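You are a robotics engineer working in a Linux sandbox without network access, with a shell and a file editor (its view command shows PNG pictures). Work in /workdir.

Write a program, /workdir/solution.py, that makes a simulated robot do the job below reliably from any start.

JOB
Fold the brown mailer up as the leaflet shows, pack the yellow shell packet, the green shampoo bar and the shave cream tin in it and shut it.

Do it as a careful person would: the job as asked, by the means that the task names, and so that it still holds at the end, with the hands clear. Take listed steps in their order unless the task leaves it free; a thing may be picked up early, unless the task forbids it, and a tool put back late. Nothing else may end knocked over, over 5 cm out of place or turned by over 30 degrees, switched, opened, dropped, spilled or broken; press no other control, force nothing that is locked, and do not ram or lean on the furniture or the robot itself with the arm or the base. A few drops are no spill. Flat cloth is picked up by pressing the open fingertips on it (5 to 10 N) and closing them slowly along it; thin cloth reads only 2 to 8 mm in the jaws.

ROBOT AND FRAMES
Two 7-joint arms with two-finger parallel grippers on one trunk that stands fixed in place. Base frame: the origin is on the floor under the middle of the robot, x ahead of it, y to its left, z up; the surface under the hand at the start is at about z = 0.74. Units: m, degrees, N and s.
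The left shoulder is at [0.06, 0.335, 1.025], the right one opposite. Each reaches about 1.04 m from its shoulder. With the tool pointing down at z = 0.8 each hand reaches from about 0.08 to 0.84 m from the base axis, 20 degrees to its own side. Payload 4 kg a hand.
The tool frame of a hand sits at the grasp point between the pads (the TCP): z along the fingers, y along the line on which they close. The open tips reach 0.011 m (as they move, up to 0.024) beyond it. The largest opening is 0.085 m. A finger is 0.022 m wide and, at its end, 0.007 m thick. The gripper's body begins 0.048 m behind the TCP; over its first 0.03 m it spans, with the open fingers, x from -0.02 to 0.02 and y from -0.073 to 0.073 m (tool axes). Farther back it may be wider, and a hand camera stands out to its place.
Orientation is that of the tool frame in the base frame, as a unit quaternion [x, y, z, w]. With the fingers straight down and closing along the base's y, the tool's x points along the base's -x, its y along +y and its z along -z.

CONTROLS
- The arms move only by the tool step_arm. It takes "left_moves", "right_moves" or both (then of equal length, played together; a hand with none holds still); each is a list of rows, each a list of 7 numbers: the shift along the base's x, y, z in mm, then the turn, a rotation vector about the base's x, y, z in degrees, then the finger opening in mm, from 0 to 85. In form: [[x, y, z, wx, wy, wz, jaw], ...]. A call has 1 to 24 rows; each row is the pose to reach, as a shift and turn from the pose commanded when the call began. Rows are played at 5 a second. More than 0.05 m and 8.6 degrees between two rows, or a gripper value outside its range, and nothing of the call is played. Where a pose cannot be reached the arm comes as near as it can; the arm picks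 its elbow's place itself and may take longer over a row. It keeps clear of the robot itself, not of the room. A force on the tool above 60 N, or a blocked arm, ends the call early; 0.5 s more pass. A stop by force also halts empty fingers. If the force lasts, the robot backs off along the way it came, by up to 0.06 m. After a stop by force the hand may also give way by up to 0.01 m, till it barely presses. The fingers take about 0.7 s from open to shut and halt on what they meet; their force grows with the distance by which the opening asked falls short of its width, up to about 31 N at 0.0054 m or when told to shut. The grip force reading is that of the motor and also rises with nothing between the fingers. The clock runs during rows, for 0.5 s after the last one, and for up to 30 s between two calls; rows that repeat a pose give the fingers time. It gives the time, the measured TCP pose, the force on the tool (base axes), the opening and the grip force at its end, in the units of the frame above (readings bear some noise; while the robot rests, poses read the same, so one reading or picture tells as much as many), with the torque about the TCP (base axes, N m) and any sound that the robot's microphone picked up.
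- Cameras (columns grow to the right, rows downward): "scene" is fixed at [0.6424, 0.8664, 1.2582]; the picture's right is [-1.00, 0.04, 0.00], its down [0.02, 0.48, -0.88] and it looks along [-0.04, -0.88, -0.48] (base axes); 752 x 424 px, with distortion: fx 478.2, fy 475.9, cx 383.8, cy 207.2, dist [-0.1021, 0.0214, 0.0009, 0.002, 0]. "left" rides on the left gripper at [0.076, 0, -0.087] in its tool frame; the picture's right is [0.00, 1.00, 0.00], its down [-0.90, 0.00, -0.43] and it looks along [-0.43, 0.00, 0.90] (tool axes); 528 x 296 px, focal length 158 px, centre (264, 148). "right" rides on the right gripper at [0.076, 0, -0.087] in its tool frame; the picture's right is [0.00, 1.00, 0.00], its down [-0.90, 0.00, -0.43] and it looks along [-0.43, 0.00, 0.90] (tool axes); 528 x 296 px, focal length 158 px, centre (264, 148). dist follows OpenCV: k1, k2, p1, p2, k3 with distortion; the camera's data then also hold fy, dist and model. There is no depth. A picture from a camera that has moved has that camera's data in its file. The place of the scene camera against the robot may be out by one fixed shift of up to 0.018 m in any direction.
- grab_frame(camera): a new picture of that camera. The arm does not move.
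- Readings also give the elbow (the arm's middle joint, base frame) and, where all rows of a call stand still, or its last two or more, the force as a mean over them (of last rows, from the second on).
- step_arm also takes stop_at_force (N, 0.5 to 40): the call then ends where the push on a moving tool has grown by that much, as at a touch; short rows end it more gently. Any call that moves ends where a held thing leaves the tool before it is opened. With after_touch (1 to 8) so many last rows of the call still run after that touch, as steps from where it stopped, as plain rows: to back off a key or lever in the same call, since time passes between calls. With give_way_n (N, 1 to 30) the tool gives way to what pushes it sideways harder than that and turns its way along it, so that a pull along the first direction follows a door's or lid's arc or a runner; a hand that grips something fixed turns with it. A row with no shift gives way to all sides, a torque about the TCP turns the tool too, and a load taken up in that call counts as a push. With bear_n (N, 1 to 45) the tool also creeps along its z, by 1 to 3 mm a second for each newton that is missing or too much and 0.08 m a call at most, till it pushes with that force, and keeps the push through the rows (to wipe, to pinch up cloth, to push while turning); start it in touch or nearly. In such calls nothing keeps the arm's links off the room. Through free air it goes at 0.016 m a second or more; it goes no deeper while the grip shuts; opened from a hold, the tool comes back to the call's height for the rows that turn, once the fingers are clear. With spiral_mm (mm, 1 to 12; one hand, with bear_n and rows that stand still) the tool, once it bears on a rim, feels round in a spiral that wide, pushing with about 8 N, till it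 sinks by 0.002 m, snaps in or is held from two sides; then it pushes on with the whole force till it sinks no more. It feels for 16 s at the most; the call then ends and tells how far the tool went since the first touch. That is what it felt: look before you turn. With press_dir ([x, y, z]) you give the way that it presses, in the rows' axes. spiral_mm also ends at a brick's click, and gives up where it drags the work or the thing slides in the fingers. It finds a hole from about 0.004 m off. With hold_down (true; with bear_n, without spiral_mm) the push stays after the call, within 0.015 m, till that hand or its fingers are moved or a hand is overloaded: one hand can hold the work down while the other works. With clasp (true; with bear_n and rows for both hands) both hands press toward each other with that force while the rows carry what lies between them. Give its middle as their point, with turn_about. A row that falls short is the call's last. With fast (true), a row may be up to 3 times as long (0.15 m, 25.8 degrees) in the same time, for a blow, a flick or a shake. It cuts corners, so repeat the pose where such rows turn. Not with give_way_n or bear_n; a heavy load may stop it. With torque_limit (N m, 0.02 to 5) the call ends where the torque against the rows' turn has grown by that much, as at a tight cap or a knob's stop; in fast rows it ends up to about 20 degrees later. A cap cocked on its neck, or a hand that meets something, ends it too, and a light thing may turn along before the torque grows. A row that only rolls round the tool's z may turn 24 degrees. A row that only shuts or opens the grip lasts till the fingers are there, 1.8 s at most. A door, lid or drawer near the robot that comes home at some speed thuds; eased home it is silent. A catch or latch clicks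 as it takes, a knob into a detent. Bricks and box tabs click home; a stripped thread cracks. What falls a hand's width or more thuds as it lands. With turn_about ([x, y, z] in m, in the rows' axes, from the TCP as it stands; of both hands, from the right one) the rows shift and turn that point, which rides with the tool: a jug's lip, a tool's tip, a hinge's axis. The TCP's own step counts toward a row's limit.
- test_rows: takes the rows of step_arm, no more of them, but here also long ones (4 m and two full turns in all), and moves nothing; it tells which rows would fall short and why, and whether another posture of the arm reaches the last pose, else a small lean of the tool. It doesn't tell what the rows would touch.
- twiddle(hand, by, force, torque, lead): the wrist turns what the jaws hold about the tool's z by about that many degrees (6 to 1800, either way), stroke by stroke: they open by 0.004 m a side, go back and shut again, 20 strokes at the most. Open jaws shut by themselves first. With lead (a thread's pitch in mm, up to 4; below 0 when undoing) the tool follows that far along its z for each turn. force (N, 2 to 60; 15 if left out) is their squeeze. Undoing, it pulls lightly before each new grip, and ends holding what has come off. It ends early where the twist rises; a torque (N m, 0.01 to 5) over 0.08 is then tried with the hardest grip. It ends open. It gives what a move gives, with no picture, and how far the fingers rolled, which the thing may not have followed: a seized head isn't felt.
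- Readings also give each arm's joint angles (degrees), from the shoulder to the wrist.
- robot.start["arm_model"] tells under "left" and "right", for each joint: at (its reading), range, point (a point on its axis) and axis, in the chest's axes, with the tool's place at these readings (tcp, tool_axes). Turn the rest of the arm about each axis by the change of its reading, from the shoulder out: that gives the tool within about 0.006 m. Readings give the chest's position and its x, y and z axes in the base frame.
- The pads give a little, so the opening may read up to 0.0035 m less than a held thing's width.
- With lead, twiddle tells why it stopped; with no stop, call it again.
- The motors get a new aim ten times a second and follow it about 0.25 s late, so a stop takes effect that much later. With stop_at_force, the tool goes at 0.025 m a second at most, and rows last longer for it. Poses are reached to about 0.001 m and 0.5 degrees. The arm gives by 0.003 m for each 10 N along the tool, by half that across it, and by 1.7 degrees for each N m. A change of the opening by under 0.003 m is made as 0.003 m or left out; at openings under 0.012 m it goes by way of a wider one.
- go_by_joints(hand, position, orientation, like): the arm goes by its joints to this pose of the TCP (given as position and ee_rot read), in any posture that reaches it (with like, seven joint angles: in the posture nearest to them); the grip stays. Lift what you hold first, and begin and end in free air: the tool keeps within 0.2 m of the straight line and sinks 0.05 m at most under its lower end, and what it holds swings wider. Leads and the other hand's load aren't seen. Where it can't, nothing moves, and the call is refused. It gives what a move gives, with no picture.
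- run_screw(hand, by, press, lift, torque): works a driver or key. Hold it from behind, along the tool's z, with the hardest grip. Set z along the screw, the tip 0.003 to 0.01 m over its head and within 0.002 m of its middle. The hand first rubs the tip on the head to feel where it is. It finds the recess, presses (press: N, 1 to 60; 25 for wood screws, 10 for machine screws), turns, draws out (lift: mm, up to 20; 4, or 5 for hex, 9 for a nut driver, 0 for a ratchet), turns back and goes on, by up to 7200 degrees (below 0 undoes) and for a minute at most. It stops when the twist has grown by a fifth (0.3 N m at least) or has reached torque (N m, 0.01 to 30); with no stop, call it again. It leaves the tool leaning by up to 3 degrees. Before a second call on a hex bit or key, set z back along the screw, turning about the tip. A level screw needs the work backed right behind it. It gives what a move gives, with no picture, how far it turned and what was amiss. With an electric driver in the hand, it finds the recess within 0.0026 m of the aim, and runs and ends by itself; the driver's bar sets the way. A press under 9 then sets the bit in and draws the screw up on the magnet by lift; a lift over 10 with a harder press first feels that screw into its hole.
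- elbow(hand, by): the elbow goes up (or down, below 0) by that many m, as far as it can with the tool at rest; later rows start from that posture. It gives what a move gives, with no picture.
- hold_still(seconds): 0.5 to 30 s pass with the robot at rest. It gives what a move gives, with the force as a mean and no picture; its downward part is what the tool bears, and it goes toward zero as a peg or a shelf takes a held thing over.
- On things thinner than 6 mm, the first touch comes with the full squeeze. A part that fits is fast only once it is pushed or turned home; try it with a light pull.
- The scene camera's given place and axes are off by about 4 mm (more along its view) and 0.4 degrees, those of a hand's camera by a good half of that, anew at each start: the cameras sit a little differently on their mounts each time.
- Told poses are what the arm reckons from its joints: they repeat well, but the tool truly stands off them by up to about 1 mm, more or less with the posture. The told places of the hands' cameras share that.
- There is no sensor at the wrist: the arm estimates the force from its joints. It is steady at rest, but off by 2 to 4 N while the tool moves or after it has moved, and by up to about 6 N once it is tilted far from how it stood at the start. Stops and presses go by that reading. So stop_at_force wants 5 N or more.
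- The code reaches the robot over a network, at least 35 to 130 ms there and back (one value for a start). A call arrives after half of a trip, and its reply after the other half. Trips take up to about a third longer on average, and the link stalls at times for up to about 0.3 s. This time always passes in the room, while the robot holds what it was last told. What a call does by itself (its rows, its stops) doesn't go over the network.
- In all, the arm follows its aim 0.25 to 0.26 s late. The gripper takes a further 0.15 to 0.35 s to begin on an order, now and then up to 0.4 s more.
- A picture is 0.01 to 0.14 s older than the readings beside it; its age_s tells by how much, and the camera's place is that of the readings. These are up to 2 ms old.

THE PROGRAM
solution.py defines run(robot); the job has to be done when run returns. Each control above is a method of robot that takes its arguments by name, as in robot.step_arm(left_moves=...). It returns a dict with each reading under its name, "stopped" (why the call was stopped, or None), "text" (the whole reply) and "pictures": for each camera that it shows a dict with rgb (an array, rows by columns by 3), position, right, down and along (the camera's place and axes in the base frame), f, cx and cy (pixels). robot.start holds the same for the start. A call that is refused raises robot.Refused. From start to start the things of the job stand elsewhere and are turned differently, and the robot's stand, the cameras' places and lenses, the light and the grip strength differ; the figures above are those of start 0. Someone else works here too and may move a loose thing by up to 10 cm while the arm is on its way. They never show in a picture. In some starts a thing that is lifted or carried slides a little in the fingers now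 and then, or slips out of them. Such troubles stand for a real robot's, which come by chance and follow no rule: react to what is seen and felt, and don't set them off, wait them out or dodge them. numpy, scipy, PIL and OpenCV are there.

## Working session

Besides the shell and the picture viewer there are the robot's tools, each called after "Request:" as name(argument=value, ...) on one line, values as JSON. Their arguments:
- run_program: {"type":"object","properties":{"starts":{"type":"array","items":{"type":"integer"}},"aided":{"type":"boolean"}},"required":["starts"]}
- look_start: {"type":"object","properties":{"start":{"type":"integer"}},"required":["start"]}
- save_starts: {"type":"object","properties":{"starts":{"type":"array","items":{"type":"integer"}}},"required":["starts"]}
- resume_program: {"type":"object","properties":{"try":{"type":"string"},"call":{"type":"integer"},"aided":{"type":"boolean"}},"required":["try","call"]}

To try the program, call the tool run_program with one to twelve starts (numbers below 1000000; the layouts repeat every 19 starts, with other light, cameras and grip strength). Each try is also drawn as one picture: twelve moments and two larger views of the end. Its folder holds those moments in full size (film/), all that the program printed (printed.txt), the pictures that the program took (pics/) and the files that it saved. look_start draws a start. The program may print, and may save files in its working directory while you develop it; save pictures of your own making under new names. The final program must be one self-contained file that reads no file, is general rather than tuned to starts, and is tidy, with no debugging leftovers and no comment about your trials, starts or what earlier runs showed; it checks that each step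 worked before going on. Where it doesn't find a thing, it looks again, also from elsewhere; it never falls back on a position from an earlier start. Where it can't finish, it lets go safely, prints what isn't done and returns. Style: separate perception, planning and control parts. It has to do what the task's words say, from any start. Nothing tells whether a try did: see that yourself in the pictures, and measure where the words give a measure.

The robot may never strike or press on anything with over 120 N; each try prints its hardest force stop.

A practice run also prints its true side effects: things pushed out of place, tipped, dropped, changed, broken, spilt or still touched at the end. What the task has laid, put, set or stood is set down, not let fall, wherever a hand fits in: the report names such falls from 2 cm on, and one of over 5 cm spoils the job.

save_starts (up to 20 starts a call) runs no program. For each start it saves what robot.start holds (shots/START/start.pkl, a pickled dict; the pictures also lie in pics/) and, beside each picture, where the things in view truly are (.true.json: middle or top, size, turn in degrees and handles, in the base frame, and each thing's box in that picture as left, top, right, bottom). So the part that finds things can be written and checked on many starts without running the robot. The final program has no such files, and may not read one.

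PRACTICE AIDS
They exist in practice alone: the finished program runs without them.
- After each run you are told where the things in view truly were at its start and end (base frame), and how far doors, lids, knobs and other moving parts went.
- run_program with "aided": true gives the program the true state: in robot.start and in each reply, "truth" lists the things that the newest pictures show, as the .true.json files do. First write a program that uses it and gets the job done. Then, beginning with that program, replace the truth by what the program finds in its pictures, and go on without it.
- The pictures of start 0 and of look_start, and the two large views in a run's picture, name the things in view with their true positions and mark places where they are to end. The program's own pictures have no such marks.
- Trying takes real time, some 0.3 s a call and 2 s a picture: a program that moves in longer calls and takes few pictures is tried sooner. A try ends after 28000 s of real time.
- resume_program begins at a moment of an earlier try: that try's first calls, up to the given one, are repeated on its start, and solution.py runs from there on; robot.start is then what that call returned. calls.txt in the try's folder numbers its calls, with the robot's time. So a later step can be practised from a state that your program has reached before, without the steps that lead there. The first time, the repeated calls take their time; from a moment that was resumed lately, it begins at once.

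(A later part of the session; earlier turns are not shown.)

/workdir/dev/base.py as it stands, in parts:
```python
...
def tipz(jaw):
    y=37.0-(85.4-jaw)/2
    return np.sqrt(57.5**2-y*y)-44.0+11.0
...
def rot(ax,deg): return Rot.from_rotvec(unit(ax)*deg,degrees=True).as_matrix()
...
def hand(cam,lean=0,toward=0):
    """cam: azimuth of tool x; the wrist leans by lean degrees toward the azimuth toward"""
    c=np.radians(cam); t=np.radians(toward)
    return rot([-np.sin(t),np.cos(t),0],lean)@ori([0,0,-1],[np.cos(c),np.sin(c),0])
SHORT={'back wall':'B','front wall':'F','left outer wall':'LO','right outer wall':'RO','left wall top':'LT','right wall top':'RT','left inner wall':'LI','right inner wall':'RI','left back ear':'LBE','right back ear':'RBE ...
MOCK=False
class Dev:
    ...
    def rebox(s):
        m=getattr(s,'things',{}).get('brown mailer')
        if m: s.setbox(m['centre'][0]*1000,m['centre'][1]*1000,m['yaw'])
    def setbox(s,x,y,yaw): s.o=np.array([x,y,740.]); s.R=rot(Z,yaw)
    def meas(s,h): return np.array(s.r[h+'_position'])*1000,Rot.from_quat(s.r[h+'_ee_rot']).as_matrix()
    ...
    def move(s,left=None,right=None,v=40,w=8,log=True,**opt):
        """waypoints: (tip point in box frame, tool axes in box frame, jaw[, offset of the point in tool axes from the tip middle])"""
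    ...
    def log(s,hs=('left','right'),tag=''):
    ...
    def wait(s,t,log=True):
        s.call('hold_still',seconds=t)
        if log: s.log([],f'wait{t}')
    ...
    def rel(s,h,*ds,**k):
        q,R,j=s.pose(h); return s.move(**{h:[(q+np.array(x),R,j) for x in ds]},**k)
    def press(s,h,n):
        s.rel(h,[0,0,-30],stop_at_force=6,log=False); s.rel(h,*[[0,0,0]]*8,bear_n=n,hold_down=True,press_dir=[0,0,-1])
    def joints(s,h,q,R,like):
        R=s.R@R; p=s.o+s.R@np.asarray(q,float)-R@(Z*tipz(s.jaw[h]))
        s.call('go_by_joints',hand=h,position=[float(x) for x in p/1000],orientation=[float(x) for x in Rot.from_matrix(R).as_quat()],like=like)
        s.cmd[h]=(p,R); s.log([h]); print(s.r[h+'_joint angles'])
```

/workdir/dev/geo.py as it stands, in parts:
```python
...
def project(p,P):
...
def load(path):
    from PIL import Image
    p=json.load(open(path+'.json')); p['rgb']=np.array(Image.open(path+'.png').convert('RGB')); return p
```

```bash
cd /workdir
cat dev/shape.py; cat dev/mock.py; cat dev/kin.py; cat dev/geo.py; ls dev
```

```text
import numpy as np, cv2
from scipy.spatial.transform import Rotation as Rot
from scipy.spatial import ConvexHull
X,Y,Z=np.eye(3)
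def rot(ax,deg): return Rot.from_rotvec(np.asarray(ax,float)/np.linalg.norm(ax)*deg,degrees=True).as_matrix()
def tipz(jaw):
    y=37.0-(85.4-jaw)/2
    return np.sqrt(57.5**2-y*y)-44.0+11.0
def boxv(x0,x1,y0,y1,z0,z1): return np.array([[x,y,z] for x in(x0,x1) for y in(y0,y1) for z in(z0,z1)],float)
def link(a,b,r,hx):
    t=np.arange(8)*np.pi/4
    return np.array([[x,c[0]+r*np.cos(u),c[1]+r*np.sin(u)] for c in (a,b) for u in t for x in(-hx,hx)])
def cyl(r,z0,z1): return np.array([[r*np.cos(u),r*np.sin(u),z] for u in np.arange(12)*np.pi/6 for z in(z0,z1)])
class Poly:
    def __init__(s,name,V):
        s.name=name; h=ConvexHull(V); s.V=V[h.vertices]; s.eq=np.unique(np.round(h.equations,5),axis=0)
        s.faces=[]; pts=[]
        for e in s.eq:
            f=s.V[abs(s.V@e[:3]+e[3])<.02]
            if len(f)<3: continue
            c=f.mean(0); u=f[0]-c; u/=np.linalg.norm(u); v=np.cross(e[:3],u)
            f=f[np.argsort(np.arctan2((f-c)@v,(f-c)@u))]; s.faces.append(f)
            for a,b in zip(f,np.roll(f,1,0)):
                n=int(np.linalg.norm(a-b)/3)+1; pts.append(a+(b-a)*np.arange(n)[:,None]/n)
        s.pts=np.unique(np.round(np.vstack(pts),1),axis=0); s.c=s.V.mean(0); s.r=np.linalg.norm(s.V-s.c,axis=1).max()
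    def sd(s,P): return (P@s.eq[:,:3].T+s.eq[:,3]).max(1)
_H={}
def hand_parts(jaw):
    jaw=round(jaw)
    if jaw in _H: return _H[jaw]
    t=tipz(jaw); h=jaw/2; P=[]
    ang=np.arctan2(t-11+44,37-(85.4-jaw)/2)-np.arctan2(44,37)
    de=(30.6+31.5*np.cos(ang)+4.1*np.sin(ang),-83.5+31.5*np.sin(ang)-4.1*np.cos(ang))
    for sg,n in ((1,'+'),(-1,'-')):
        m=np.array([1,sg,1])
        P+= [Poly('pad'+n,boxv(-11,11,h,h+7,t-37.5,t)*m),Poly('back'+n,boxv(-11,11,h+7,h+14.5,t-42,t-6.5)*m),
             Poly('foll'+n,link((h+7.5,t-44.5),(h+25.5,t-51),6.5,13.5)*m),Poly('spring'+n,link((13.2,-77.5),(h+7.5,t-44.5),6.5,19.5)*m),
             Poly('coup'+n,link((h+25.5,t-51),de,6.5,11)*m),Poly('drv'+n,link((30.6,-83.5),de,6.5,6)*m)]
    P+=[Poly('palm',np.vstack([boxv(-15,15,-16,16,-64,-63),boxv(-17,17,-43,43,-92,-88),cyl(37.5,-105,-104)])),Poly('wrist',cyl(39,-250,-104)),
        Poly('wrist2',cyl(46,-355,-250)),Poly('camera',np.array([[x,y,z] for x,z in((100,-111),(90,-87),(66,-97),(77,-122)) for y in(-13,13)],float)),
        Poly('stalk',np.array([[x,y,z] for x,z in((36,-125),(36,-135),(72,-108),(72,-116)) for y in(-8,8)],float)),
        Poly('vision',boxv(35,80,-46,46,-168,-142)),Poly('backbox',boxv(-57,-33,-19,19,-127,-86))]
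    _H[jaw]=P; return P
T=3.0
def rect(x0,x1,y0,y1): return [(x0,y0),(x1,y0),(x1,y1),(x0,y1)]
def mir(p,sx,sy): return [(x*sx,y*sy) for x,y in p]
EAR=[(95,61.5),(146,61.5),(150,65),(150,112),(125,126),(95,127.5)]
WING=[(87,131),(100,134),(120,145),(135,160),(150,180),(150,216),(87,238)]
PANELS={'base':(None,None,None,rect(-98.3,98.3,-59,59)),
 'F':('base',(0,-59),(-1,0,0),rect(-95,95,-130,-59)),'B':('base',(0,59),(1,0,0),rect(-95,95,59,130)),
 'LID':('B',(0,130),(1,0,0),rect(-87,87,130,244.6)),
 'T':('LID',(0,244.6),(1,0,0),[(-83,244.6),(83,244.6),(83,290),(77,304),(64,309),(-64,309),(-77,304),(-83,290)])}
for n,sx in(('L',-1),('R',1)):
    ax=(0,-sx,0)
    PANELS[n+'FE']=('F',(95*sx,0),ax,mir(EAR,sx,-1)); PANELS[n+'BE']=('B',(95*sx,0),ax,mir(EAR,sx,1))
    PANELS[n+'O']=('base',(98.3*sx,0),ax,mir(rect(98.3,169.2,-60,60),sx,1))
    PANELS[n+'T']=(n+'O',(169.2*sx,0),ax,mir(rect(169.2,176.2,-56,56),sx,1))
    PANELS[n+'I']=(n+'T',(176.2*sx,0),ax,mir([(176.2,-55.5),(245.5,-53),(245.5,53),(176.2,55.5)],sx,1))
    PANELS[n+'W']=('LID',(87*sx,0),ax,mir(WING,sx,1))
PP={k:Poly(k,np.array([[x,y,z] for x,y in v[3] for z in(0,T)],float)) for k,v in PANELS.items()}
def frames(ang):
    F={}
    for k,(par,pv,ax,_) in PANELS.items():
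        if par is None: F[k]=(np.eye(3),np.zeros(3)); continue
        R,t=F[par]; r=rot(ax,ang.get(k,0)); p=np.array([*pv,T/2]); F[k]=(R@r,t+R@(p-r@p))
    return F
def box_bodies(ang): return [(PP[k],R,t) for k,(R,t) in frames(ang).items()]
def hand_bodies(p,R,jaw): return [(P,R,p) for P in hand_parts(jaw)]
def dist(a,b,far=15):
    (A,Ra,ta),(B,Rb,tb)=a,b
    if np.linalg.norm(Ra@A.c+ta-Rb@B.c-tb)>A.r+B.r+far: return 1e3
    R=Rb.T@Ra; t=Rb.T@(ta-tb)
    V=A.V@R.T+t
    if (V@B.eq[:,:3].T+B.eq[:,3]).min(0).max()>far: return 1e3
    return min(B.sd(A.pts@R.T+t).min(),A.sd((B.pts-t)@R).min())
def near(As,Bs,lim=3):
    out=[]
    for a in As:
        for b in Bs:
            d=dist(a,b,lim+1)
            if d<lim: out.append((round(float(d),1),a[0].name,b[0].name))
    return sorted(out)
def low(As): return min((round(float((P.V@R.T+t)[:,2].min()),1),P.name) for P,R,t in As)
def render(groups,az=-70,el=25,c=(0,20,90),s=1.0,size=(520,420)):
    a,e=np.radians([az,el]); v=np.array([np.cos(a)*np.cos(e),np.sin(a)*np.cos(e),np.sin(e)]); r=np.array([-np.sin(a),np.cos(a),0]); u=np.cross(v,r)
    W,H=size; im=np.full((H,W,3),235,np.uint8); zb=np.full((H,W),-1e9); gx,gy=np.meshgrid(np.arange(W),np.arange(H))
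    for bodies,col in groups:
        for P,R,t in bodies:
            for f in P.faces:
                f=f@R.T+t-c; n=np.cross(f[1]-f[0],f[2]-f[0]); n/=np.linalg.norm(n)+1e-9
                if n@v<=1e-3: continue
                q=np.c_[W/2+s*f@r,H/2-s*f@u]; m=np.zeros((H,W),np.uint8); qi=np.round(q).astype(np.int32)
                cv2.fillConvexPoly(m,qi,1); cv2.polylines(m,[qi],True,2)
                k=np.linalg.lstsq(np.c_[q,np.ones(len(q))],f@v,rcond=None)[0]; i=m>0
                z=np.clip(k[0]*gx[i]+k[1]*gy[i]+k[2],(f@v).min(),(f@v).max()); ok=z>zb[i]-.3
                ys,xs=gy[i][ok],gx[i][ok]; zb[ys,xs]=z[ok]
                im[ys,xs]=(np.array(col)*(0.6+0.4*abs(n@np.array([.3,-.5,.81]))))*np.where(m[ys,xs]==2,.55,1)[:,None]
    return im
import sys,pickle,json,numpy as np,importlib.util
sys.path.insert(0,'/workdir/dev')
from kin import *; import shape as S
class Mock:
    class Refused(Exception): pass
    def __init__(s,start=0,q=None,things=None):
        d=pickle.load(open(f'/workdir/shots/{start}/start.pkl','rb')); s.A=arms(start); s.d=d
        s.q=q or {h:np.array(d[h+'_joint angles']) for h in s.A}; s.cmd={h:s.A[h].fk(s.q[h])[:2] for h in s.A}; s.jaw={h:85 for h in s.A}
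        s.things=things or [x for x in json.load(open(f'/workdir/shots/{start}/pics/000_scene.true.json'))['things'] if 'now' not in x]
        s.t=0; s.n=0; s.start=dict(d,**s.reply()); s.start['pictures']=d['pictures']
    def reply(s,text='',stopped=None):
        r={'stopped':stopped,'text':'time_s: 0'+text,'time_s':s.t,'truth':s.things,'pictures':{}}
        for h in s.A:
            p,R=s.cmd[h]; r.update({h+'_position':list(p/1000),h+'_ee_rot':list(Rot.from_matrix(R).as_quat()),h+'_wrist_force':[0,0,0],h+'_mean force':[0,0,0],h+'_gripper_width':s.jaw[h]/1000,h+'_finger_force':0,h+'_joint angles':list(np.round(s.q[h]))})
        return r
    def bodies(s,h): return S.hand_bodies(*s.cmd[h],s.jaw[h])
    def step_arm(s,left_moves=None,right_moves=None,**o):
        s.n+=1; M={h:np.array(m,float) for h,m in(('left',left_moves),('right',right_moves)) if m is not None}; c0=dict(s.cmd); warn={}
        for i in range(len(next(iter(M.values())))):
            s.t+=.2
            for h,m in M.items():
                p=c0[h][0]+m[i,:3]; R=Rot.from_rotvec(m[i,3:6],degrees=True).as_matrix()@c0[h][1]
                lo=S.low(S.hand_bodies(p,R,m[i,6]))
                if 'stop_at_force' in o and lo[0]<742 and p[2]<s.cmd[h][0][2]-.5:
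                    p[2]+=742-lo[0]; s.cmd[h]=(p,R); return s.reply(stopped='changed by as much')
                s.q[h],e,a=s.A[h].ik(s.q[h],p,R); s.cmd[h]=(p,R); s.jaw[h]=m[i,6]
                if e>2 or a>1: warn[h+' reach']=f'{h} reach row {i} {e:.0f}mm {a:.0f}deg q={np.round(s.q[h])}'
                if lo[0]<738 or (lo[0]<748 and lo[1][:3] not in('pad','bac')): warn[h+' low']=f'{h} low {lo} row {i}'
                el=s.A[h].fk(s.q[h])[2][3]
                if el[2]<900: warn[h+' elbow']=f'{h} elbow {np.round(el)}'
            n=S.near(s.bodies('left'),s.bodies('right'),10)
            if n and n[0][0]<warn.get('d',(99,))[0]: warn['d']=n[0]+(i,)
        s.t+=.5
        if warn: print('   MOCK',s.n,*warn.values())
        return s.reply()
    def go_by_joints(s,hand,position,orientation,like=None):
        s.n+=1; p=np.array(position)*1000; R=Rot.from_quat(orientation).as_matrix()
        s.q[hand],e,a=s.A[hand].ik(like if like is not None else s.q[hand],p,R,200); s.cmd[hand]=(p,R); s.t+=4
        if e>2: print('   MOCK gbj short',e)
        return s.reply()
    def hold_still(s,seconds): s.n+=1; s.t+=seconds; return s.reply()
    def grab_frame(s,camera): s.n+=1; return {'pictures':{camera:s.d['pictures'][camera]},'stopped':None,'text':''}
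if __name__=='__main__':
    sp=importlib.util.spec_from_file_location('sol','/workdir/solution.py'); m=importlib.util.module_from_spec(sp); sp.loader.exec_module(m)
    m.MOCK=True; r=Mock(int(sys.argv[1]) if len(sys.argv)>1 else 0); m.run(r); print('time',r.t,{h:np.round(r.q[h]) for h in r.q})
import numpy as np, pickle
from scipy.spatial.transform import Rotation as Rot
class Arm:
    def __init__(s,m,chest=(0,0,1.0249)):
        s.at=np.array(m['at']); s.rng=np.array(m['range']); s.P=(np.array(m['point'])+chest)*1000
        s.A=np.array(m['axis']); s.A/=np.linalg.norm(s.A,axis=1)[:,None]
        s.t=(np.array(m['tcp'])+chest)*1000; s.R=Rot.from_matrix(np.array(m['tool_axes']).T).as_matrix()
    def fk(s,q):
        R=np.eye(3); t=np.zeros(3); P=[];A=[]
        for i in range(7):
            P.append(R@s.P[i]+t); A.append(R@s.A[i])
            a=s.A[i]; th=np.radians(q[i]-s.at[i]); K=np.array([[0,-a[2],a[1]],[a[2],0,-a[0]],[-a[1],a[0],0]])
            r=np.eye(3)+np.sin(th)*K+(1-np.cos(th))*K@K
            t=t+R@(s.P[i]-r@s.P[i]); R=R@r
        return R@s.t+t,R@s.R,np.array(P),np.array(A)
    def ik(s,q,p,R,n=30,pull=0.0):
        q=np.array(q,float); lo=s.rng[:,0]+2; hi=s.rng[:,1]-2
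        for it in range(n):
            t,M,P,A=s.fk(q)
            e=np.r_[(p-t)/300,Rot.from_matrix(R@M.T).as_rotvec()]
            if np.linalg.norm(e)<3e-4 and it>2: break
            J=np.vstack([np.cross(A,t-P).T/300,A.T]); w=np.ones(7)
            for k in range(3):
                Jw=J*w; Ji=Jw.T@np.linalg.inv(Jw@Jw.T+1e-4*np.eye(6)); dq=Ji@e
                if it<3:
                    g=np.clip((lo+25-q)/25,0,1)-np.clip((q-hi+25)/25,0,1)
                    dq=dq+(np.diag(w)-Ji@Jw)@g*0.03
                dq=np.degrees(dq); bad=((q+dq<lo)|(q+dq>hi))&(w>0)&((q<=lo+.01)|(q>=hi-.01))
                if not bad.any(): break
                w[bad]=0
            q=np.clip(q+dq*min(1,12/max(1e-9,abs(dq).max())),lo,hi)
        t,M,P,A=s.fk(q)
        return q,np.linalg.norm(p-t),Rot.from_matrix(R@M.T).magnitude()*57.3
def arms(start=0):
    d=pickle.load(open(f'/workdir/shots/{start}/start.pkl','rb'))
    return {h:Arm(d['arm_model'][h]) for h in ('left','right')}
if __name__=='__main__':
    A=arms(); np.set_printoptions(precision=1,suppress=True)
    for h in A:
        print(h,A[h].fk(np.zeros(7))[2],A[h].fk(np.zeros(7))[3],A[h].fk(np.zeros(7))[:2])
    print(A['left'].fk([-24.1, 76.9, -98.9, 104.4, 77.6, 93.2, 105.9])[0])
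    for i in range(19):
        d=pickle.load(open(f'/workdir/shots/{i}/start.pkl','rb'))
        print(i,d['left_position'],d['left_ee_rot'],d['left_joint angles'],d['right_position'],d['right_joint angles'],d['chest position'][2])
import numpy as np, cv2, json, pickle
def cam_K(p):
    return np.array([[p['f'],0,p['cx']],[0,p.get('fy',p['f']),p['cy']],[0,0,1.]]), np.array(p.get('dist',[0,0,0,0,0]),float)
def cam_R(p):
    return np.array([p['right'],p['down'],p['along']],float)
def project(p,P):
    P=np.asarray(P,float); sh=P.shape[:-1]
    c=(P.reshape(-1,3)-np.asarray(p['position']))@cam_R(p).T
    K,d=cam_K(p)
    x=c[:,0]/c[:,2]; y=c[:,1]/c[:,2]; r2=x*x+y*y
    k=1+d[0]*r2+d[1]*r2**2+d[4]*r2**3
    xd=x*k+2*d[2]*x*y+d[3]*(r2+2*x*x); yd=y*k+d[2]*(r2+2*y*y)+2*d[3]*x*y
    uv=np.stack([K[0,0]*xd+K[0,2],K[1,1]*yd+K[1,2]],-1)
    uv[c[:,2]<=0.01]=-1e4
    return uv.reshape(*sh,2)
def ray(p,uv):
    K,d=cam_K(p)
    n=cv2.undistortPoints(np.asarray(uv,float).reshape(-1,1,2),K,d).reshape(-1,2)
    return np.c_[n,np.ones(len(n))]@cam_R(p)
def onz(p,uv,z):
    r=ray(p,uv); o=np.asarray(p['position'])
    return o+r*((z-o[2])/r[:,2])[:,None]
def load(path):
    from PIL import Image
    p=json.load(open(path+'.json')); p['rgb']=np.array(Image.open(path+'.png').convert('RGB')); return p
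base.py
geo.py
kin.py
last.sh
mk.sh
mock.py
mont.py
shape.py
```

```bash
cd /workdir; python3 - <<'EOF'
import json,glob
for n in range(19):
    T={}
    for f in glob.glob(f'shots/{n}/pics/*.true.json'):
        t=json.load(open(f))
        if isinstance(t,dict): t=t['things']
        for x in t: T[x['name']]=x
    m=T['brown mailer']; b=T.get('brown goods board')
    print(n,m['centre'][:2],m['yaw'],'board',b and (b['centre'][:2],b['yaw']),[(k,v['centre'],v.get('size'),v.get('yaw')) for k,v in T.items() if not k.startswith(('brown','yellow','green','shave'))])
EOF
```

```text
0 [0.491, 0.156] -88.0 board ([0.599, -0.325], 145.0) []
1 [0.418, 0.198] -70.0 board ([0.518, -0.262], 100.0) []
2 [0.53, 0.045] -67.0 board ([0.523, -0.339], -64.0) []
3 [0.435, 0.073] -133.0 board ([0.458, -0.313], 56.0) []
4 [0.362, 0.245] -86.0 board ([0.36, -0.211], 13.0) []
5 [0.594, 0.189] -35.0 board ([0.624, -0.215], -7.0) []
6 [0.436, 0.178] -111.0 board ([0.611, -0.247], 154.0) []
7 [0.562, 0.131] -18.0 board ([0.654, -0.146], 86.0) []
8 [0.45, 0.199] -59.0 board ([0.432, -0.163], -105.0) []
9 [0.408, 0.309] -58.0 board ([0.43, -0.133], 77.0) []
10 [0.444, 0.263] -93.0 board ([0.517, -0.121], -152.0) []
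11 [0.428, 0.175] -109.0 board ([0.51, -0.218], -144.0) []
12 [0.478, 0.144] -90.0 board ([0.591, -0.26], 84.0) []
13 [0.409, 0.266] -100.0 board ([0.614, -0.136], 99.0) []
14 [0.471, 0.112] -68.0 board None []
15 [0.456, 0.247] -69.0 board ([0.48, -0.18], 126.0) []
16 [0.507, 0.048] -21.0 board ([0.526, -0.295], 23.0) []
17 [0.447, 0.29] -80.0 board ([0.53, -0.152], -26.0) []
18 [0.442, 0.3] -103.0 board ([0.587, -0.139], -45.0) []
```

```bash
cd /workdir; cat > dev/topview.py <<'EOF'
import sys; sys.path.insert(0,'dev')
from geo import *
ims=[]
for n in range(19):
    p=load(f'shots/{n}/pics/000_scene')
    xs=np.arange(1.05,0.1,-0.003); ys=np.arange(0.65,-0.55,-0.004*0.75)
    Xg,Yg=np.meshgrid(xs,ys,indexing='ij')
    uv=project(p,np.stack([Xg,Yg,np.full_like(Xg,.74)],-1)).astype(np.float32)
    im=cv2.remap(p['rgb'],uv[...,0],uv[...,1],cv2.INTER_LINEAR)
    for x in np.arange(.2,1.01,.2): cv2.line(im,(0,int((1.05-x)/.003)),(400,int((1.05-x)/.003)),(0,0,255),1)
    for y in np.arange(-.4,.61,.2): cv2.line(im,(int((.65-y)/.003),0),(int((.65-y)/.003),320),(0,0,255) if abs(y)>.01 else (255,0,0),1)
    cv2.putText(im,str(n),(5,20),0,.7,(255,0,0),2); ims.append(im)
ims.append(ims[0]*0)
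cv2.imwrite('/tmp/top.png',np.vstack([np.hstack(ims[i:i+5]) for i in range(0,20,5)])[...,::-1])
EOF
python3 dev/topview.py
```

```text
(no output)
```

View /tmp/top.png

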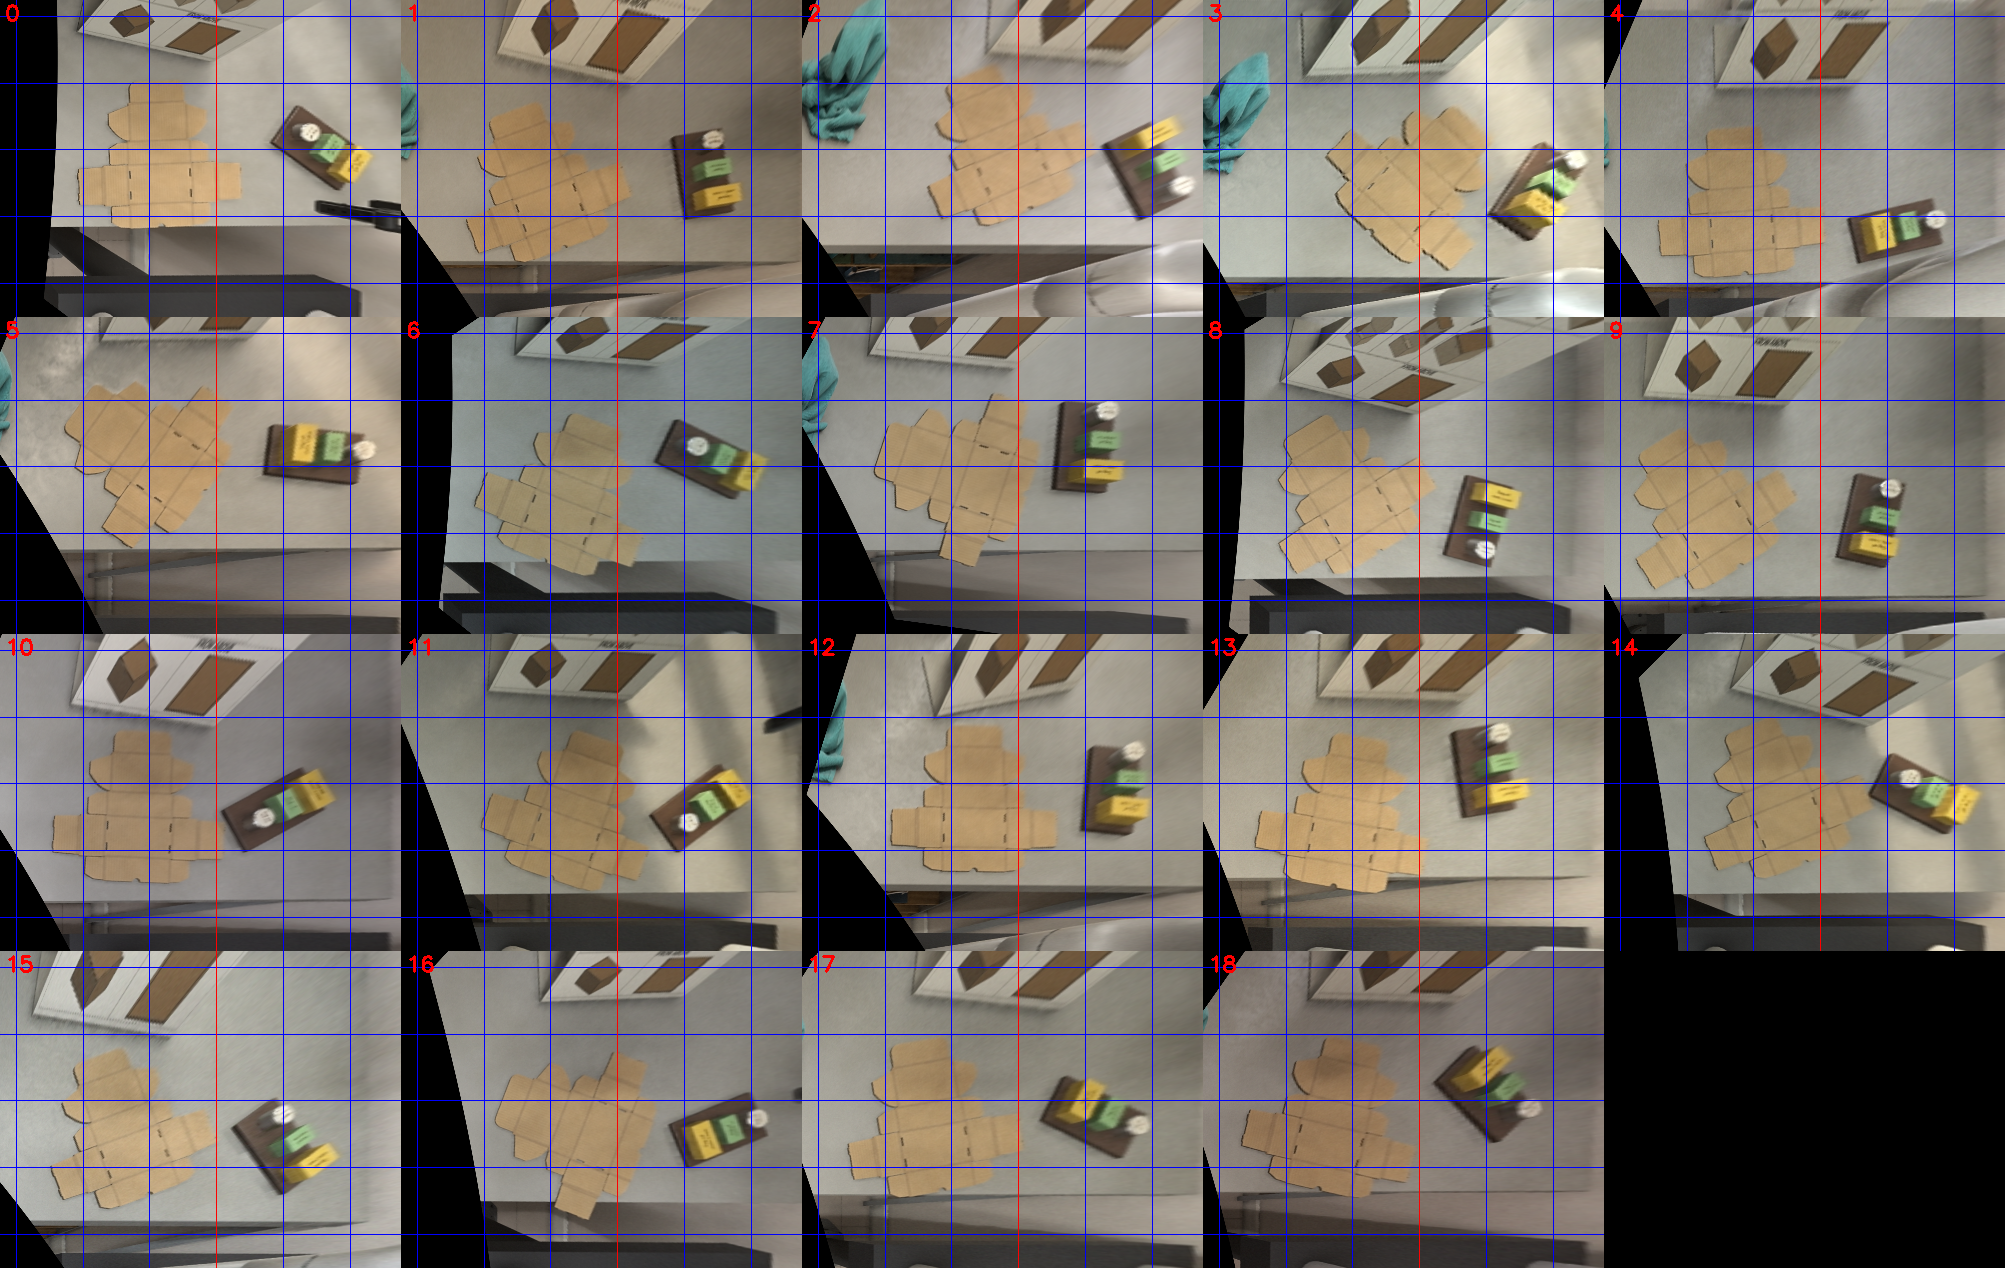

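```bash
cd /workdir
python3 - <<'EOF'
s=open('dev/base.py').read()
s=s.replace("""        if m: s.setbox(m['centre'][0]*1000,m['centre'][1]*1000,m['yaw'])
""","""        if m: s.setbox(*s.fit())
    def fit(s):
        m=s.things['brown mailer']; A=[[0,0]]; B=[m['centre'][:2]]
        for k,x in s.things.items():
            c=SHORT.get(k[13:])
            if c in CEN and all(abs(s.ang.get(p,0))<1.5 for p in CEN[c][1].split()+[c]): A.append(CEN[c][0]); B.append(x['centre'][:2])
        A=np.array(A,float); B=np.array(B)*1000
        if len(A)<3: return B[0,0],B[0,1],m['yaw']
        a=(A-A.mean(0))@[1,1j]; b=(B-B.mean(0))@[1,1j]; y=np.angle((b*a.conj()).sum()); o=B.mean(0)@[1,1j]-(A.mean(0)@[1,1j])*np.exp(1j*y)
        return o.real,o.imag,np.degrees(y)
""")
s=s.replace("MOCK=False","""CEN={'F':((0,-94.5),''),'B':((0,94.5),''),'LID':((0,187.3),'B'),'LO':((-133.8,0),''),'RO':((133.8,0),''),'LT':((-172.7,0),'LO'),'RT':((172.7,0),'RO')}
MOCK=False""")
s=s.replace("""            out+=f" box{s.R.T@(np.array(m['centre'])*1000-s.o)} {m['yaw']:.0f}/{m['tilt']} \"""","""            f=s.fit(); out+=f" box{(s.R.T@(np.array([*f[:2],0])-s.o))[:2]} {f[2]:.1f}/{m['tilt']} \"""")
open('dev/base.py','w').write(s)
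EOF
cat dev/mk.sh; cat > dev/lib.py <<'EOF'
def dirv(az): return np.array([np.cos(np.radians(az)),np.sin(np.radians(az)),0])
def lowest(R,jaw,off):
    """height of the lowest fingertip corner relative to the point off"""
    c=np.array([[x,y,0] for x in(-11,11) for y in(-jaw/2-7,jaw/2+7)])
    return ((c-off)@R.T)[:,2].min()
def pry(d,h,E,az,side,r,w,touch=None,overlap=2.5,z0=0.4,rho=12,lean=35,log=True):
    """E: edge point for the lifting finger; az: outward normal; side: direction (vector) toward the other finger; r: radius to hinge"""
    n=dirv(az); R0=hand(az+180); side=np.array(side,float); E=np.array([*E,0.]); s=-np.sign(R0[:,1]@side)
    def R(psi,ro,al):
        return rot(np.cross(Z,n),al)@rot(np.cross(Z,side),ro)@rot(np.cross(side,n),psi)@R0
    o1=np.array([11,s*(w/2+3.5),0]); span=w+7
    psi=np.degrees(2.6/span)
    def back(z): return r-np.sqrt(r*r-z*z)
    d.move(**{h:[(E+n*6+Z*25,R(psi,0,0),w,o1),(E+n*6+Z*3,R(psi,0,0),w,o1)]},log=False)
    d.move(**{h:[(E+n*4+Z*z0,R(psi,0,0),w,o1),(E+n*(1 if touch else -overlap)+Z*z0,R(psi,0,0),w,o1)]},v=2.5,log=log and not touch)
    if touch:
        d.move(**{h:[(E-n*9+Z*z0,R(psi,0,0),w,o1)]},v=0.5,stop_at_force=touch,log=log)
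        p,Rm=d.cmd[h]; q=d.R.T@(p+Rm@(o1+Z*tipz(w))-d.o); overlap=(E-q)@n+1.5
        print('overlap',overlap)
    W=[]
    for t in np.linspace(0,1,7):
        M=R(psi,rho*t,5*t*t); z=z0-lowest(M,w,o1); W.append((E-n*(overlap+back(z))+Z*z,M,w,o1))
    d.move(**{h:W},v=3,w=1.5,log=log)
    M=R(0,rho,5); o2=np.array([11,-s*(w/2+3.5),-span*np.tan(np.radians(rho))]); P=W[-1][0]+M@(o2-o1)
    W=[(W[-1][0],M,w,o1),(P,R(-psi,rho,7),w,o2)]
    d.move(**{h:W},w=2,log=log)
    W=[]; zl=P[2]
    for t in np.linspace(0,1,7)[1:]:
        M=R(-psi*1.5,rho*(1-t),7+(lean-7)*t); z=max(zl,z0+.5-lowest(M,w,o2))
        W.append((E+side*span-n*(overlap*(1-t)+back(z))+Z*z,M,w,o2))
    d.move(**{h:W},w=4,log=log)
    return W[-1]
EOF
cat > dev/mk.sh <<'EOF'
#!/bin/sh
cat /workdir/dev/base.py /workdir/dev/lib.py - > /workdir/solution.py
EOF
cat > dev/st1.py <<'EOF'
def start(d):
    d.joints('left',[-100,30,200],hand(90),[0,30,-30,85,20,70,-30])
    d.joints('right',[200,-100,200],hand(90),[0,30,-30,85,20,70,-30])
def front(d):
    d.move(left=([0,25,20],hand(90,20,90),85),right=([40,-150,80],hand(90),30))
    d.press('left',30); d.rebox()
    q,M,w,o=pry(d,'right',(18,-130),270,(1,0,0),71,30,touch=7)
    def at(a,r,cam,lean,x=40):
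        a=np.radians(a)
        return ([x,-59-r*np.cos(a)-1.5*np.sin(a),1.5+r*np.sin(a)-1.5*np.cos(a)],hand(cam,lean,270),0,[11,0,0])
    d.move(right=[(q+[0,3,6],hand(90,38,270),0,[11,0,o[2]-3])],w=3)
    d.move(right=[([45,-59-71*np.cos(np.radians(a))-1.5*np.sin(np.radians(a)),71*np.sin(np.radians(a))],hand(90,38,270),0,[11,0,-13]) for a in (30,40,52)])
    d.move(right=[at(a,58,90,38-(a-60)/10) for a in (60,75,90,105,120,130)])
    d.move(right=[at(a,58,90,30) for a in (135,140,145,150)]); d.wait(5); d.log()
    d.move(right=[at(a,58,90,30) for a in (130,110,90,70)]+[([60,-130,100],hand(90,20,270),0)])
EOF
(cat dev/st1.py; cat <<'EOF'
def run(robot):
    d=Dev(robot); start(d); front(d)
EOF
) | dev/mk.sh; python3 dev/mock.py 12; python3 dev/mock.py 10
```

```text
#!/bin/bash
cd /workdir; cat dev/base.py - > solution.py
[np.float64(-10.0), np.float64(28.0), np.float64(-31.0), np.float64(92.0), np.float64(16.0), np.float64(64.0), np.float64(-25.0)]
[np.float64(17.0), np.float64(24.0), np.float64(-34.0), np.float64(99.0), np.float64(15.0), np.float64(61.0), np.float64(-55.0)]
overlap 10.5
time 38.49999999999996 {'left': array([  5.,  60., -27.,  75.,  16.,  68., -32.]), 'right': array([ 66.,  33.,  -1., 103.,  30.,  41., -90.])}
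[np.float64(-27.0), np.float64(24.0), np.float64(-31.0), np.float64(99.0), np.float64(14.0), np.float64(61.0), np.float64(-6.0)]
[np.float64(35.0), np.float64(32.0), np.float64(-32.0), np.float64(86.0), np.float64(18.0), np.float64(67.0), np.float64(-74.0)]
overlap 10.499999999999986
time 38.49999999999996 {'left': array([ -6.,  54., -25.,  90.,  19.,  61., -22.]), 'right': array([ 70.,  46., -10.,  77.,  32.,  58., -98.])}
```

Request:
run_program(starts=[12], aided=true)

```text
start 12: the program ran to its end; ended at 56 s after 17 calls; force stops 0; side effects: kit box is still touched; picture: runs/021_start12/film.png
truly, at the start (base frame, m): brown mailer middle [0.478, 0.144, 0.741], turned -90.0 degrees; yellow shell packet middle [0.511, -0.252, 0.756], turned 84.0 degrees; brown mailer inside top [0.482, 0.144, 0.743], turned -90.0 degrees; green shampoo bar middle [0.591, -0.26, 0.756], turned 84.0 degrees; shave cream tin middle [0.67, -0.268, 0.756], turned 84.0 degrees; brown goods board middle [0.591, -0.26, 0.744], turned 84.0 degrees; brown mailer front wall middle [0.384, 0.145, 0.741], turned to 0.0 degrees (shut 90.0, open 0.0); brown mailer right front ear middle [0.384, 0.024, 0.741], turned to -0.0 degrees (shut 90.0, open 0.0); brown mailer right outer wall middle [0.477, 0.01, 0.741], turned to -0.0 degrees (shut 90.0, open 0.0); brown mailer back wall middle [0.573, 0.144, 0.741], turned to -0.0 degrees (shut 90.0, open 0.0); brown mailer right inner wall middle [0.477, -0.067, 0.741], turned to 0.0 degrees (shut 90.0, open 0.0); brown mailer left front ear middle [0.386, 0.266, 0.741], turned to -0.0 degrees (shut 90.0, open 0.0); brown mailer left outer wall middle [0.479, 0.278, 0.741], turned to -0.0 degrees (shut 90.0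, open 0.0); brown mailer right wall top middle [0.477, -0.028, 0.741], turned to 0.0 degrees (shut 90.0, open 0.0); brown mailer right back ear middle [0.571, 0.023, 0.741], turned to 0.0 degrees (shut 90.0, open 0.0); brown mailer left back ear middle [0.572, 0.265, 0.741], turned to 0.0 degrees (shut 90.0, open 0.0)
truly, at the end (base frame, m): brown mailer middle [0.481, 0.144, 0.741], turned -90.0 degrees; yellow shell packet middle [0.511, -0.252, 0.756], turned 84.0 degrees; brown mailer inside top [0.485, 0.144, 0.743], turned -90.0 degrees; green shampoo bar middle [0.591, -0.26, 0.756], turned 84.0 degrees; shave cream tin middle [0.67, -0.268, 0.756], turned 84.0 degrees; brown mailer back wall middle [0.576, 0.144, 0.741], turned to 0.0 degrees (shut 90.0, open 0.0); brown mailer front wall middle [0.387, 0.145, 0.741], turned to -0.0 degrees (shut 90.0, open 0.0); brown mailer right outer wall middle [0.48, 0.01, 0.742], turned to 0.0 degrees (shut 90.0, open 0.0); brown mailer right back ear middle [0.573, 0.022, 0.742], turned to 0.0 degrees (shut 90.0, open 0.0); brown mailer left outer wall middle [0.482, 0.278, 0.742], turned to 0.0 degrees (shut 90.0, open 0.0); brown mailer left back ear middle [0.575, 0.265, 0.742], turned to 0.0 degrees (shut 90.0, open 0.0); brown mailer right front ear middle [0.387, 0.023, 0.742], turned to 0.0 degrees (shut 90.0, open 0.0); brown mailer lid middle [0.668, 0.143, 0.741], turned to -0.0 degrees (shut 90.0, open 0.0); brown mailer left front ear middle [0.389, 0.266, 0.742], turned to 0.0 degrees (shut 90.0, open 0.0); brown mailer right wall top middle [0.48, -0.029, 0.742], turned to -0.0 degrees (shut 90.0, open 0.0); brown mailer left wall top middle [0.482, 0.317, 0.742], turned to 0.0 degrees (shut 90.0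, open 0.0)
truly, parts that move: brown mailer front wall turns from 90 (shut) to 0 (open) degrees: 0 at the start, 0 to 0.5 on the way, -0 at the end; brown mailer right front ear turns from 90 (shut) to 0 (open) degrees: -0 at the start, -0 to -0 on the way, 0 at the end; brown mailer right outer wall turns from 90 (shut) to 0 (open) degrees: -0 at the start, -0 to -0 on the way, 0 at the end; brown mailer back wall turns from 90 (shut) to 0 (open) degrees: -0 at the start, -0 to -0 on the way, 0 at the end; brown mailer right inner wall turns from 90 (shut) to 0 (open) degrees: 0 at the start, 0 to 0 on the way, 0 at the end; brown mailer left front ear turns from 90 (shut) to 0 (open) degrees: -0 at the start, -0 to -0 on the way, 0 at the end; brown mailer left outer wall turns from 90 (shut) to 0 (open) degrees: -0 at the start, -0 to -0 on the way, 0 at the end; brown mailer right wall top turns from 90 (shut) to 0 (open) degrees: 0 at the start, 0 to 0 on the way, -0 at the end
#1  l: tip[-99.8  30.3 199.9] F[-0.2  0.1  1.2] w85.1 box[0.  0.2] -90.3/0 
[-8.1, 28.1, -28.2, 91.5, 14.2, 64.0, -23.2]
#2  r: tip[199.6 -99.8 199.6] F[-0.2 -1.  -1. ] w85.1 box[ 0.  -0.1] -90.4/0 
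[23.1, 22.9, -24.7, 98.8, 10.9, 60.8, -51.8]
#3  l: tip[ 0.3 25.3 20.2] F[ 1.  -0.6  1.7] w85.1 r: tip[  39.5 -149.8   79.5] F[-0.7  0.1 -0.4] w29.7 box[0. 0.] -90.4/0 
#5  l: tip[ 0.8 25.1  5.5] F[-2.1 -7.3 29.6] w85.8 box[0. 0.] -90.4/0 
#8  r: tip[  36.  -140.2    0.8] F[-1.3 -1.3  0.3] w29.7 box[0.1 2.5] -90.4/0 
overlap 3.34822207337956
#9  r: tip[  36.1 -137.3    5.9] F[-0.7 -1.5 -0.6] w29.7 box[0.1 2.8] -90.4/0 
#10  r: tip[  37.1 -137.5    5.2] F[ 0.1 -0.5  0.9] w29.7 box[0.1 2.8] -90.4/0 
#11  r: tip[  37.4 -131.9    8. ] F[-1.3 -1.  -0.4] w29.7 box[0.1 2.8] -90.4/0 
#12  r: tip[  55.1 -124.8   12.6] F[-0.5 -1.6 -1.5] w0.0 box[0.1 2.8] -90.4/0 
#13  r: tip[  45.2 -104.4   38.2] F[-0.3 -1.5 -0.9] w0.0 box[0.1 2.8] -90.4/0 
#14  r: tip[ 39.5 -32.7  41.4] F[-0.3 -0.8 -0.8] w0.0 box[0.1 2.8] -90.4/0 
#15  r: tip[ 39.3 -18.8  26.3] F[-0.6 -2.6  0.8] w0.0 box[0.1 2.8] -90.4/0 
#16 wait5 box[0.1 2.9] -90.4/0 
#16  l: tip[ 1.5 27.4  5.1] F[ 0.7 -4.6 28.5] w86.1 r: tip[ 39.2 -19.   26.3] F[-0.7 -2.7  0.8] w0.0 box[0.1 2.9] -90.4/0 
#17  r: tip[  60.  -129.3   99.3] F[-1.6 -1.5 -1.2] w0.0 box[0.1 2.9] -90.4/0
```

```bash
cd /workdir; (cat dev/st1.py; cat <<'EOF'
def run(robot):
    d=Dev(robot)
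    d.rel('left',*[[0,-min(i,6),0] for i in range(1,10)],bear_n=30,hold_down=True,press_dir=[0,0,-1]); d.rebox()
    w=30; R=rot(Z,-4)@hand(90); s=-np.sign(hand(90)[0,1]); o=np.array([11,s*18.5,0])
    def go(y,z,**k): d.move(right=[([18,y,z],R,w,o)]*k.pop('n',1),**k)
    for z0,ov,v in ((0.3,4,0.5),(0.3,7,0.5),(0.3,7,2),(-0.5,7,0.5)):
        d.rebox(); print('--',z0,ov,v)
        go(-136,12,log=False); go(-133,z0,v=4,log=False)
        go(-130+ov,z0,v=1.5,n=3)
        for z in ((1.3,2.3,4,7) if v<1 else (7,)): go(-130+ov+z*z/140,z,v=v)
        d.log(['left'])
        go(-130+ov,z0+4,v=2,log=False); go(-138,12,log=False)
EOF
) | dev/mk.sh
```

```text
(no output)
```

Request:
resume_program(try="021_start12", call=5, aided=true)

```text
start 12: the program ran to its end; ended at 70 s after 34 calls; force stops 0; side effects: kit box is still touched; picture: runs/022_start12/film.png
truly, at the start (base frame, m): brown mailer middle [0.478, 0.144, 0.741], turned -90.0 degrees; yellow shell packet middle [0.511, -0.252, 0.756], turned 84.0 degrees; brown mailer inside top [0.482, 0.144, 0.743], turned -90.0 degrees; green shampoo bar middle [0.591, -0.26, 0.756], turned 84.0 degrees; shave cream tin middle [0.67, -0.268, 0.756], turned 84.0 degrees; brown goods board middle [0.591, -0.26, 0.744], turned 84.0 degrees; brown mailer front wall middle [0.384, 0.145, 0.741], turned to 0.0 degrees (shut 90.0, open 0.0); brown mailer right front ear middle [0.384, 0.024, 0.741], turned to -0.0 degrees (shut 90.0, open 0.0); brown mailer right outer wall middle [0.477, 0.01, 0.741], turned to -0.0 degrees (shut 90.0, open 0.0); brown mailer back wall middle [0.573, 0.144, 0.741], turned to -0.0 degrees (shut 90.0, open 0.0); brown mailer right inner wall middle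 [0.477, -0.067, 0.741], turned to 0.0 degrees (shut 90.0, open 0.0); brown mailer left front ear middle [0.386, 0.266, 0.741], turned to -0.0 degrees (shut 90.0, open 0.0); brown mailer left outer wall middle [0.479, 0.278, 0.741], turned to -0.0 degrees (shut 90.0, open 0.0); brown mailer right wall top middle [0.477, -0.028, 0.741], turned to 0.0 degrees (shut 90.0, open 0.0); brown mailer right back ear middle [0.571, 0.023, 0.741], turned to 0.0 degrees (shut 90.0, open 0.0); brown mailer left back ear middle [0.572, 0.265, 0.741], turned to 0.0 degrees (shut 90.0, open 0.0)
truly, at the end (base frame, m): brown mailer middle [0.479, 0.144, 0.741], turned -90.0 degrees; yellow shell packet middle [0.511, -0.252, 0.756], turned 84.0 degrees; brown mailer inside top [0.483, 0.144, 0.743], turned -90.0 degrees; green shampoo bar middle [0.591, -0.26, 0.756], turned 84.0 degrees; shave cream tin middle [0.67, -0.268, 0.756], turned 84.0 degrees; brown mailer back wall middle [0.573, 0.144, 0.741], turned to 0.0 degrees (shut 90.0, open 0.0); brown mailer front wall middle [0.384, 0.145, 0.742], turned to 0.7 degrees (shut 90.0, open 0.0); brown mailer right front ear middle [0.385, 0.023, 0.742], turned to -0.0 degrees (shut 90.0, open 0.0); brown mailer right outer wall middle [0.478, 0.01, 0.741], turned to 0.0 degrees (shut 90.0, open 0.0); brown mailer right back ear middle [0.571, 0.022, 0.741], turned to 0.0 degrees (shut 90.0, open 0.0); brown mailer left outer wall middle [0.479, 0.278, 0.741], turned to 0.0 degrees (shut 90.0, open 0.0); brown mailer left back ear middle [0.572, 0.265, 0.741], turned to 0.0 degrees (shut 90.0, open 0.0); brown mailer lid middle [0.666, 0.143, 0.741], turned to -0.0 degrees (shut 90.0, open 0.0); brown mailer left front ear middle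 [0.386, 0.266, 0.742], turned to -0.0 degrees (shut 90.0, open 0.0); brown mailer right wall top middle [0.478, -0.029, 0.742], turned to -0.0 degrees (shut 90.0, open 0.0); brown mailer left wall top middle [0.48, 0.317, 0.742], turned to -0.0 degrees (shut 90.0, open 0.0)
truly, parts that move: brown mailer front wall turns from 90 (shut) to 0 (open) degrees: 0 at the start, 0 to 4.5 on the way, 0.7 at the end; brown mailer right front ear turns from 90 (shut) to 0 (open) degrees: -0 at the start, -0 to -0 on the way, -0 at the end; brown mailer right outer wall turns from 90 (shut) to 0 (open) degrees: -0 at the start, -0 to -0 on the way, 0 at the end; brown mailer back wall turns from 90 (shut) to 0 (open) degrees: -0 at the start, -0 to -0 on the way, 0 at the end; brown mailer right inner wall turns from 90 (shut) to 0 (open) degrees: 0 at the start, 0 to 0 on the way, 0 at the end; brown mailer left front ear turns from 90 (shut) to 0 (open) degrees: -0 at the start, -0 to -0 on the way, -0 at the end; brown mailer left outer wall turns from 90 (shut) to 0 (open) degrees: -0 at the start, -0 to -0 on the way, 0 at the end; brown mailer right wall top turns from 90 (shut) to 0 (open) degrees: 0 at the start, 0 to 0 on the way, -0 at the end
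#1  l: tip[ 0.7 25.   5.5] F[-1.6 -0.8 29. ] w85.8 box[0. 0.] -90.4/0 
-- 0.3 4 0.5
#4  r: tip[  35.5 -141.8    0.6] F[-1.1 -6.1  0.1] w29.7 box[0. 0.] -90.4/0 
#5  r: tip[  35.5 -141.8    0.6] F[-1.1 -6.4  0.2] w29.7 box[0. 0.] -90.4/0 
#6  r: tip[  35.5 -141.8    0.9] F[-1.6 -6.2 -1.2] w29.7 box[0. 0.] -90.4/0 
#7  r: tip[  35.5 -142.     3. ] F[-1.6 -5.6 -1.7] w29.7 box[ 0. -0.] -90.4/0 F2
#8  r: tip[  35.8 -141.7    5.5] F[-1.8 -5.5 -2.6] w29.7 box[ 0. -0.] -90.4/0 F4
#8  l: tip[ 0.8 25.1  5.5] F[-1.2 -0.8 29. ] w85.8 box[ 0. -0.] -90.4/0 F4
-- 0.3 7 0.5
#13  r: tip[  35.  -141.6   -0.1] F[-1.2 -9.   1.4] w29.7 box[-0.   0.2] -90.3/0 
#14  r: tip[  35.2 -141.6   -0. ] F[-1.8 -8.8 -0.3] w29.7 box[-0.   0.2] -90.3/0 
#15  r: tip[  35.2 -141.5    0.9] F[-1.9 -8.5 -0.9] w29.7 box[-0.   0.2] -90.3/0 
#16  r: tip[  35.3 -141.7    2. ] F[-1.7 -8.4 -1.2] w29.7 box[0.  0.1] -90.3/0 F2
#17  r: tip[  35.5 -141.3    5.2] F[-2.  -8.4 -1.8] w29.7 box[0.2 0.1] -90.3/0 F4
#17  l: tip[ 0.9 25.2  5.4] F[-1.2 -0.4 28.5] w85.8 box[0.2 0.1] -90.3/0 F4
-- 0.3 7 2
#22  r: tip[  35.4 -141.8   -0.1] F[-0.2 -8.6  1.2] w29.7 box[-0.1  0. ] -90.3/0 
#23  r: tip[  35.4 -141.4    5.7] F[-0.7 -8.2 -1.8] w29.7 box[-0.   0.4] -90.3/0 F4
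#23  l: tip[ 0.8 25.1  5.4] F[-1.  -0.4 28.2] w85.8 box[-0.   0.4] -90.3/0 F4
-- -0.5 7 0.5
#28  r: tip[  35.2 -142.    -0. ] F[  1.1 -10.8   3.3] w29.7 box[-0.1 -0. ] -90.3/0 
#29  r: tip[  35.4 -142.     0.1] F[ -0.1 -10.2  -0.3] w29.7 box[-0.1 -0. ] -90.3/0 
#30  r: tip[  35.3 -142.     0.3] F[ 0.4 -9.3 -1.6] w29.7 box[-0.1 -0. ] -90.3/0 
#31  r: tip[  35.5 -142.     1.2] F[ 0.7 -9.3 -2.3] w29.7 box[0. 0.] -90.3/0 F2
#32  r: tip[  35.3 -141.9    4.5] F[ 0.4 -9.  -2.5] w29.7 box[0. 0.] -90.3/0 F4
#32  l: tip[ 0.9 24.9  5.4] F[-0.7  0.2 28. ] w85.8 box[0. 0.] -90.3/0 F4
```

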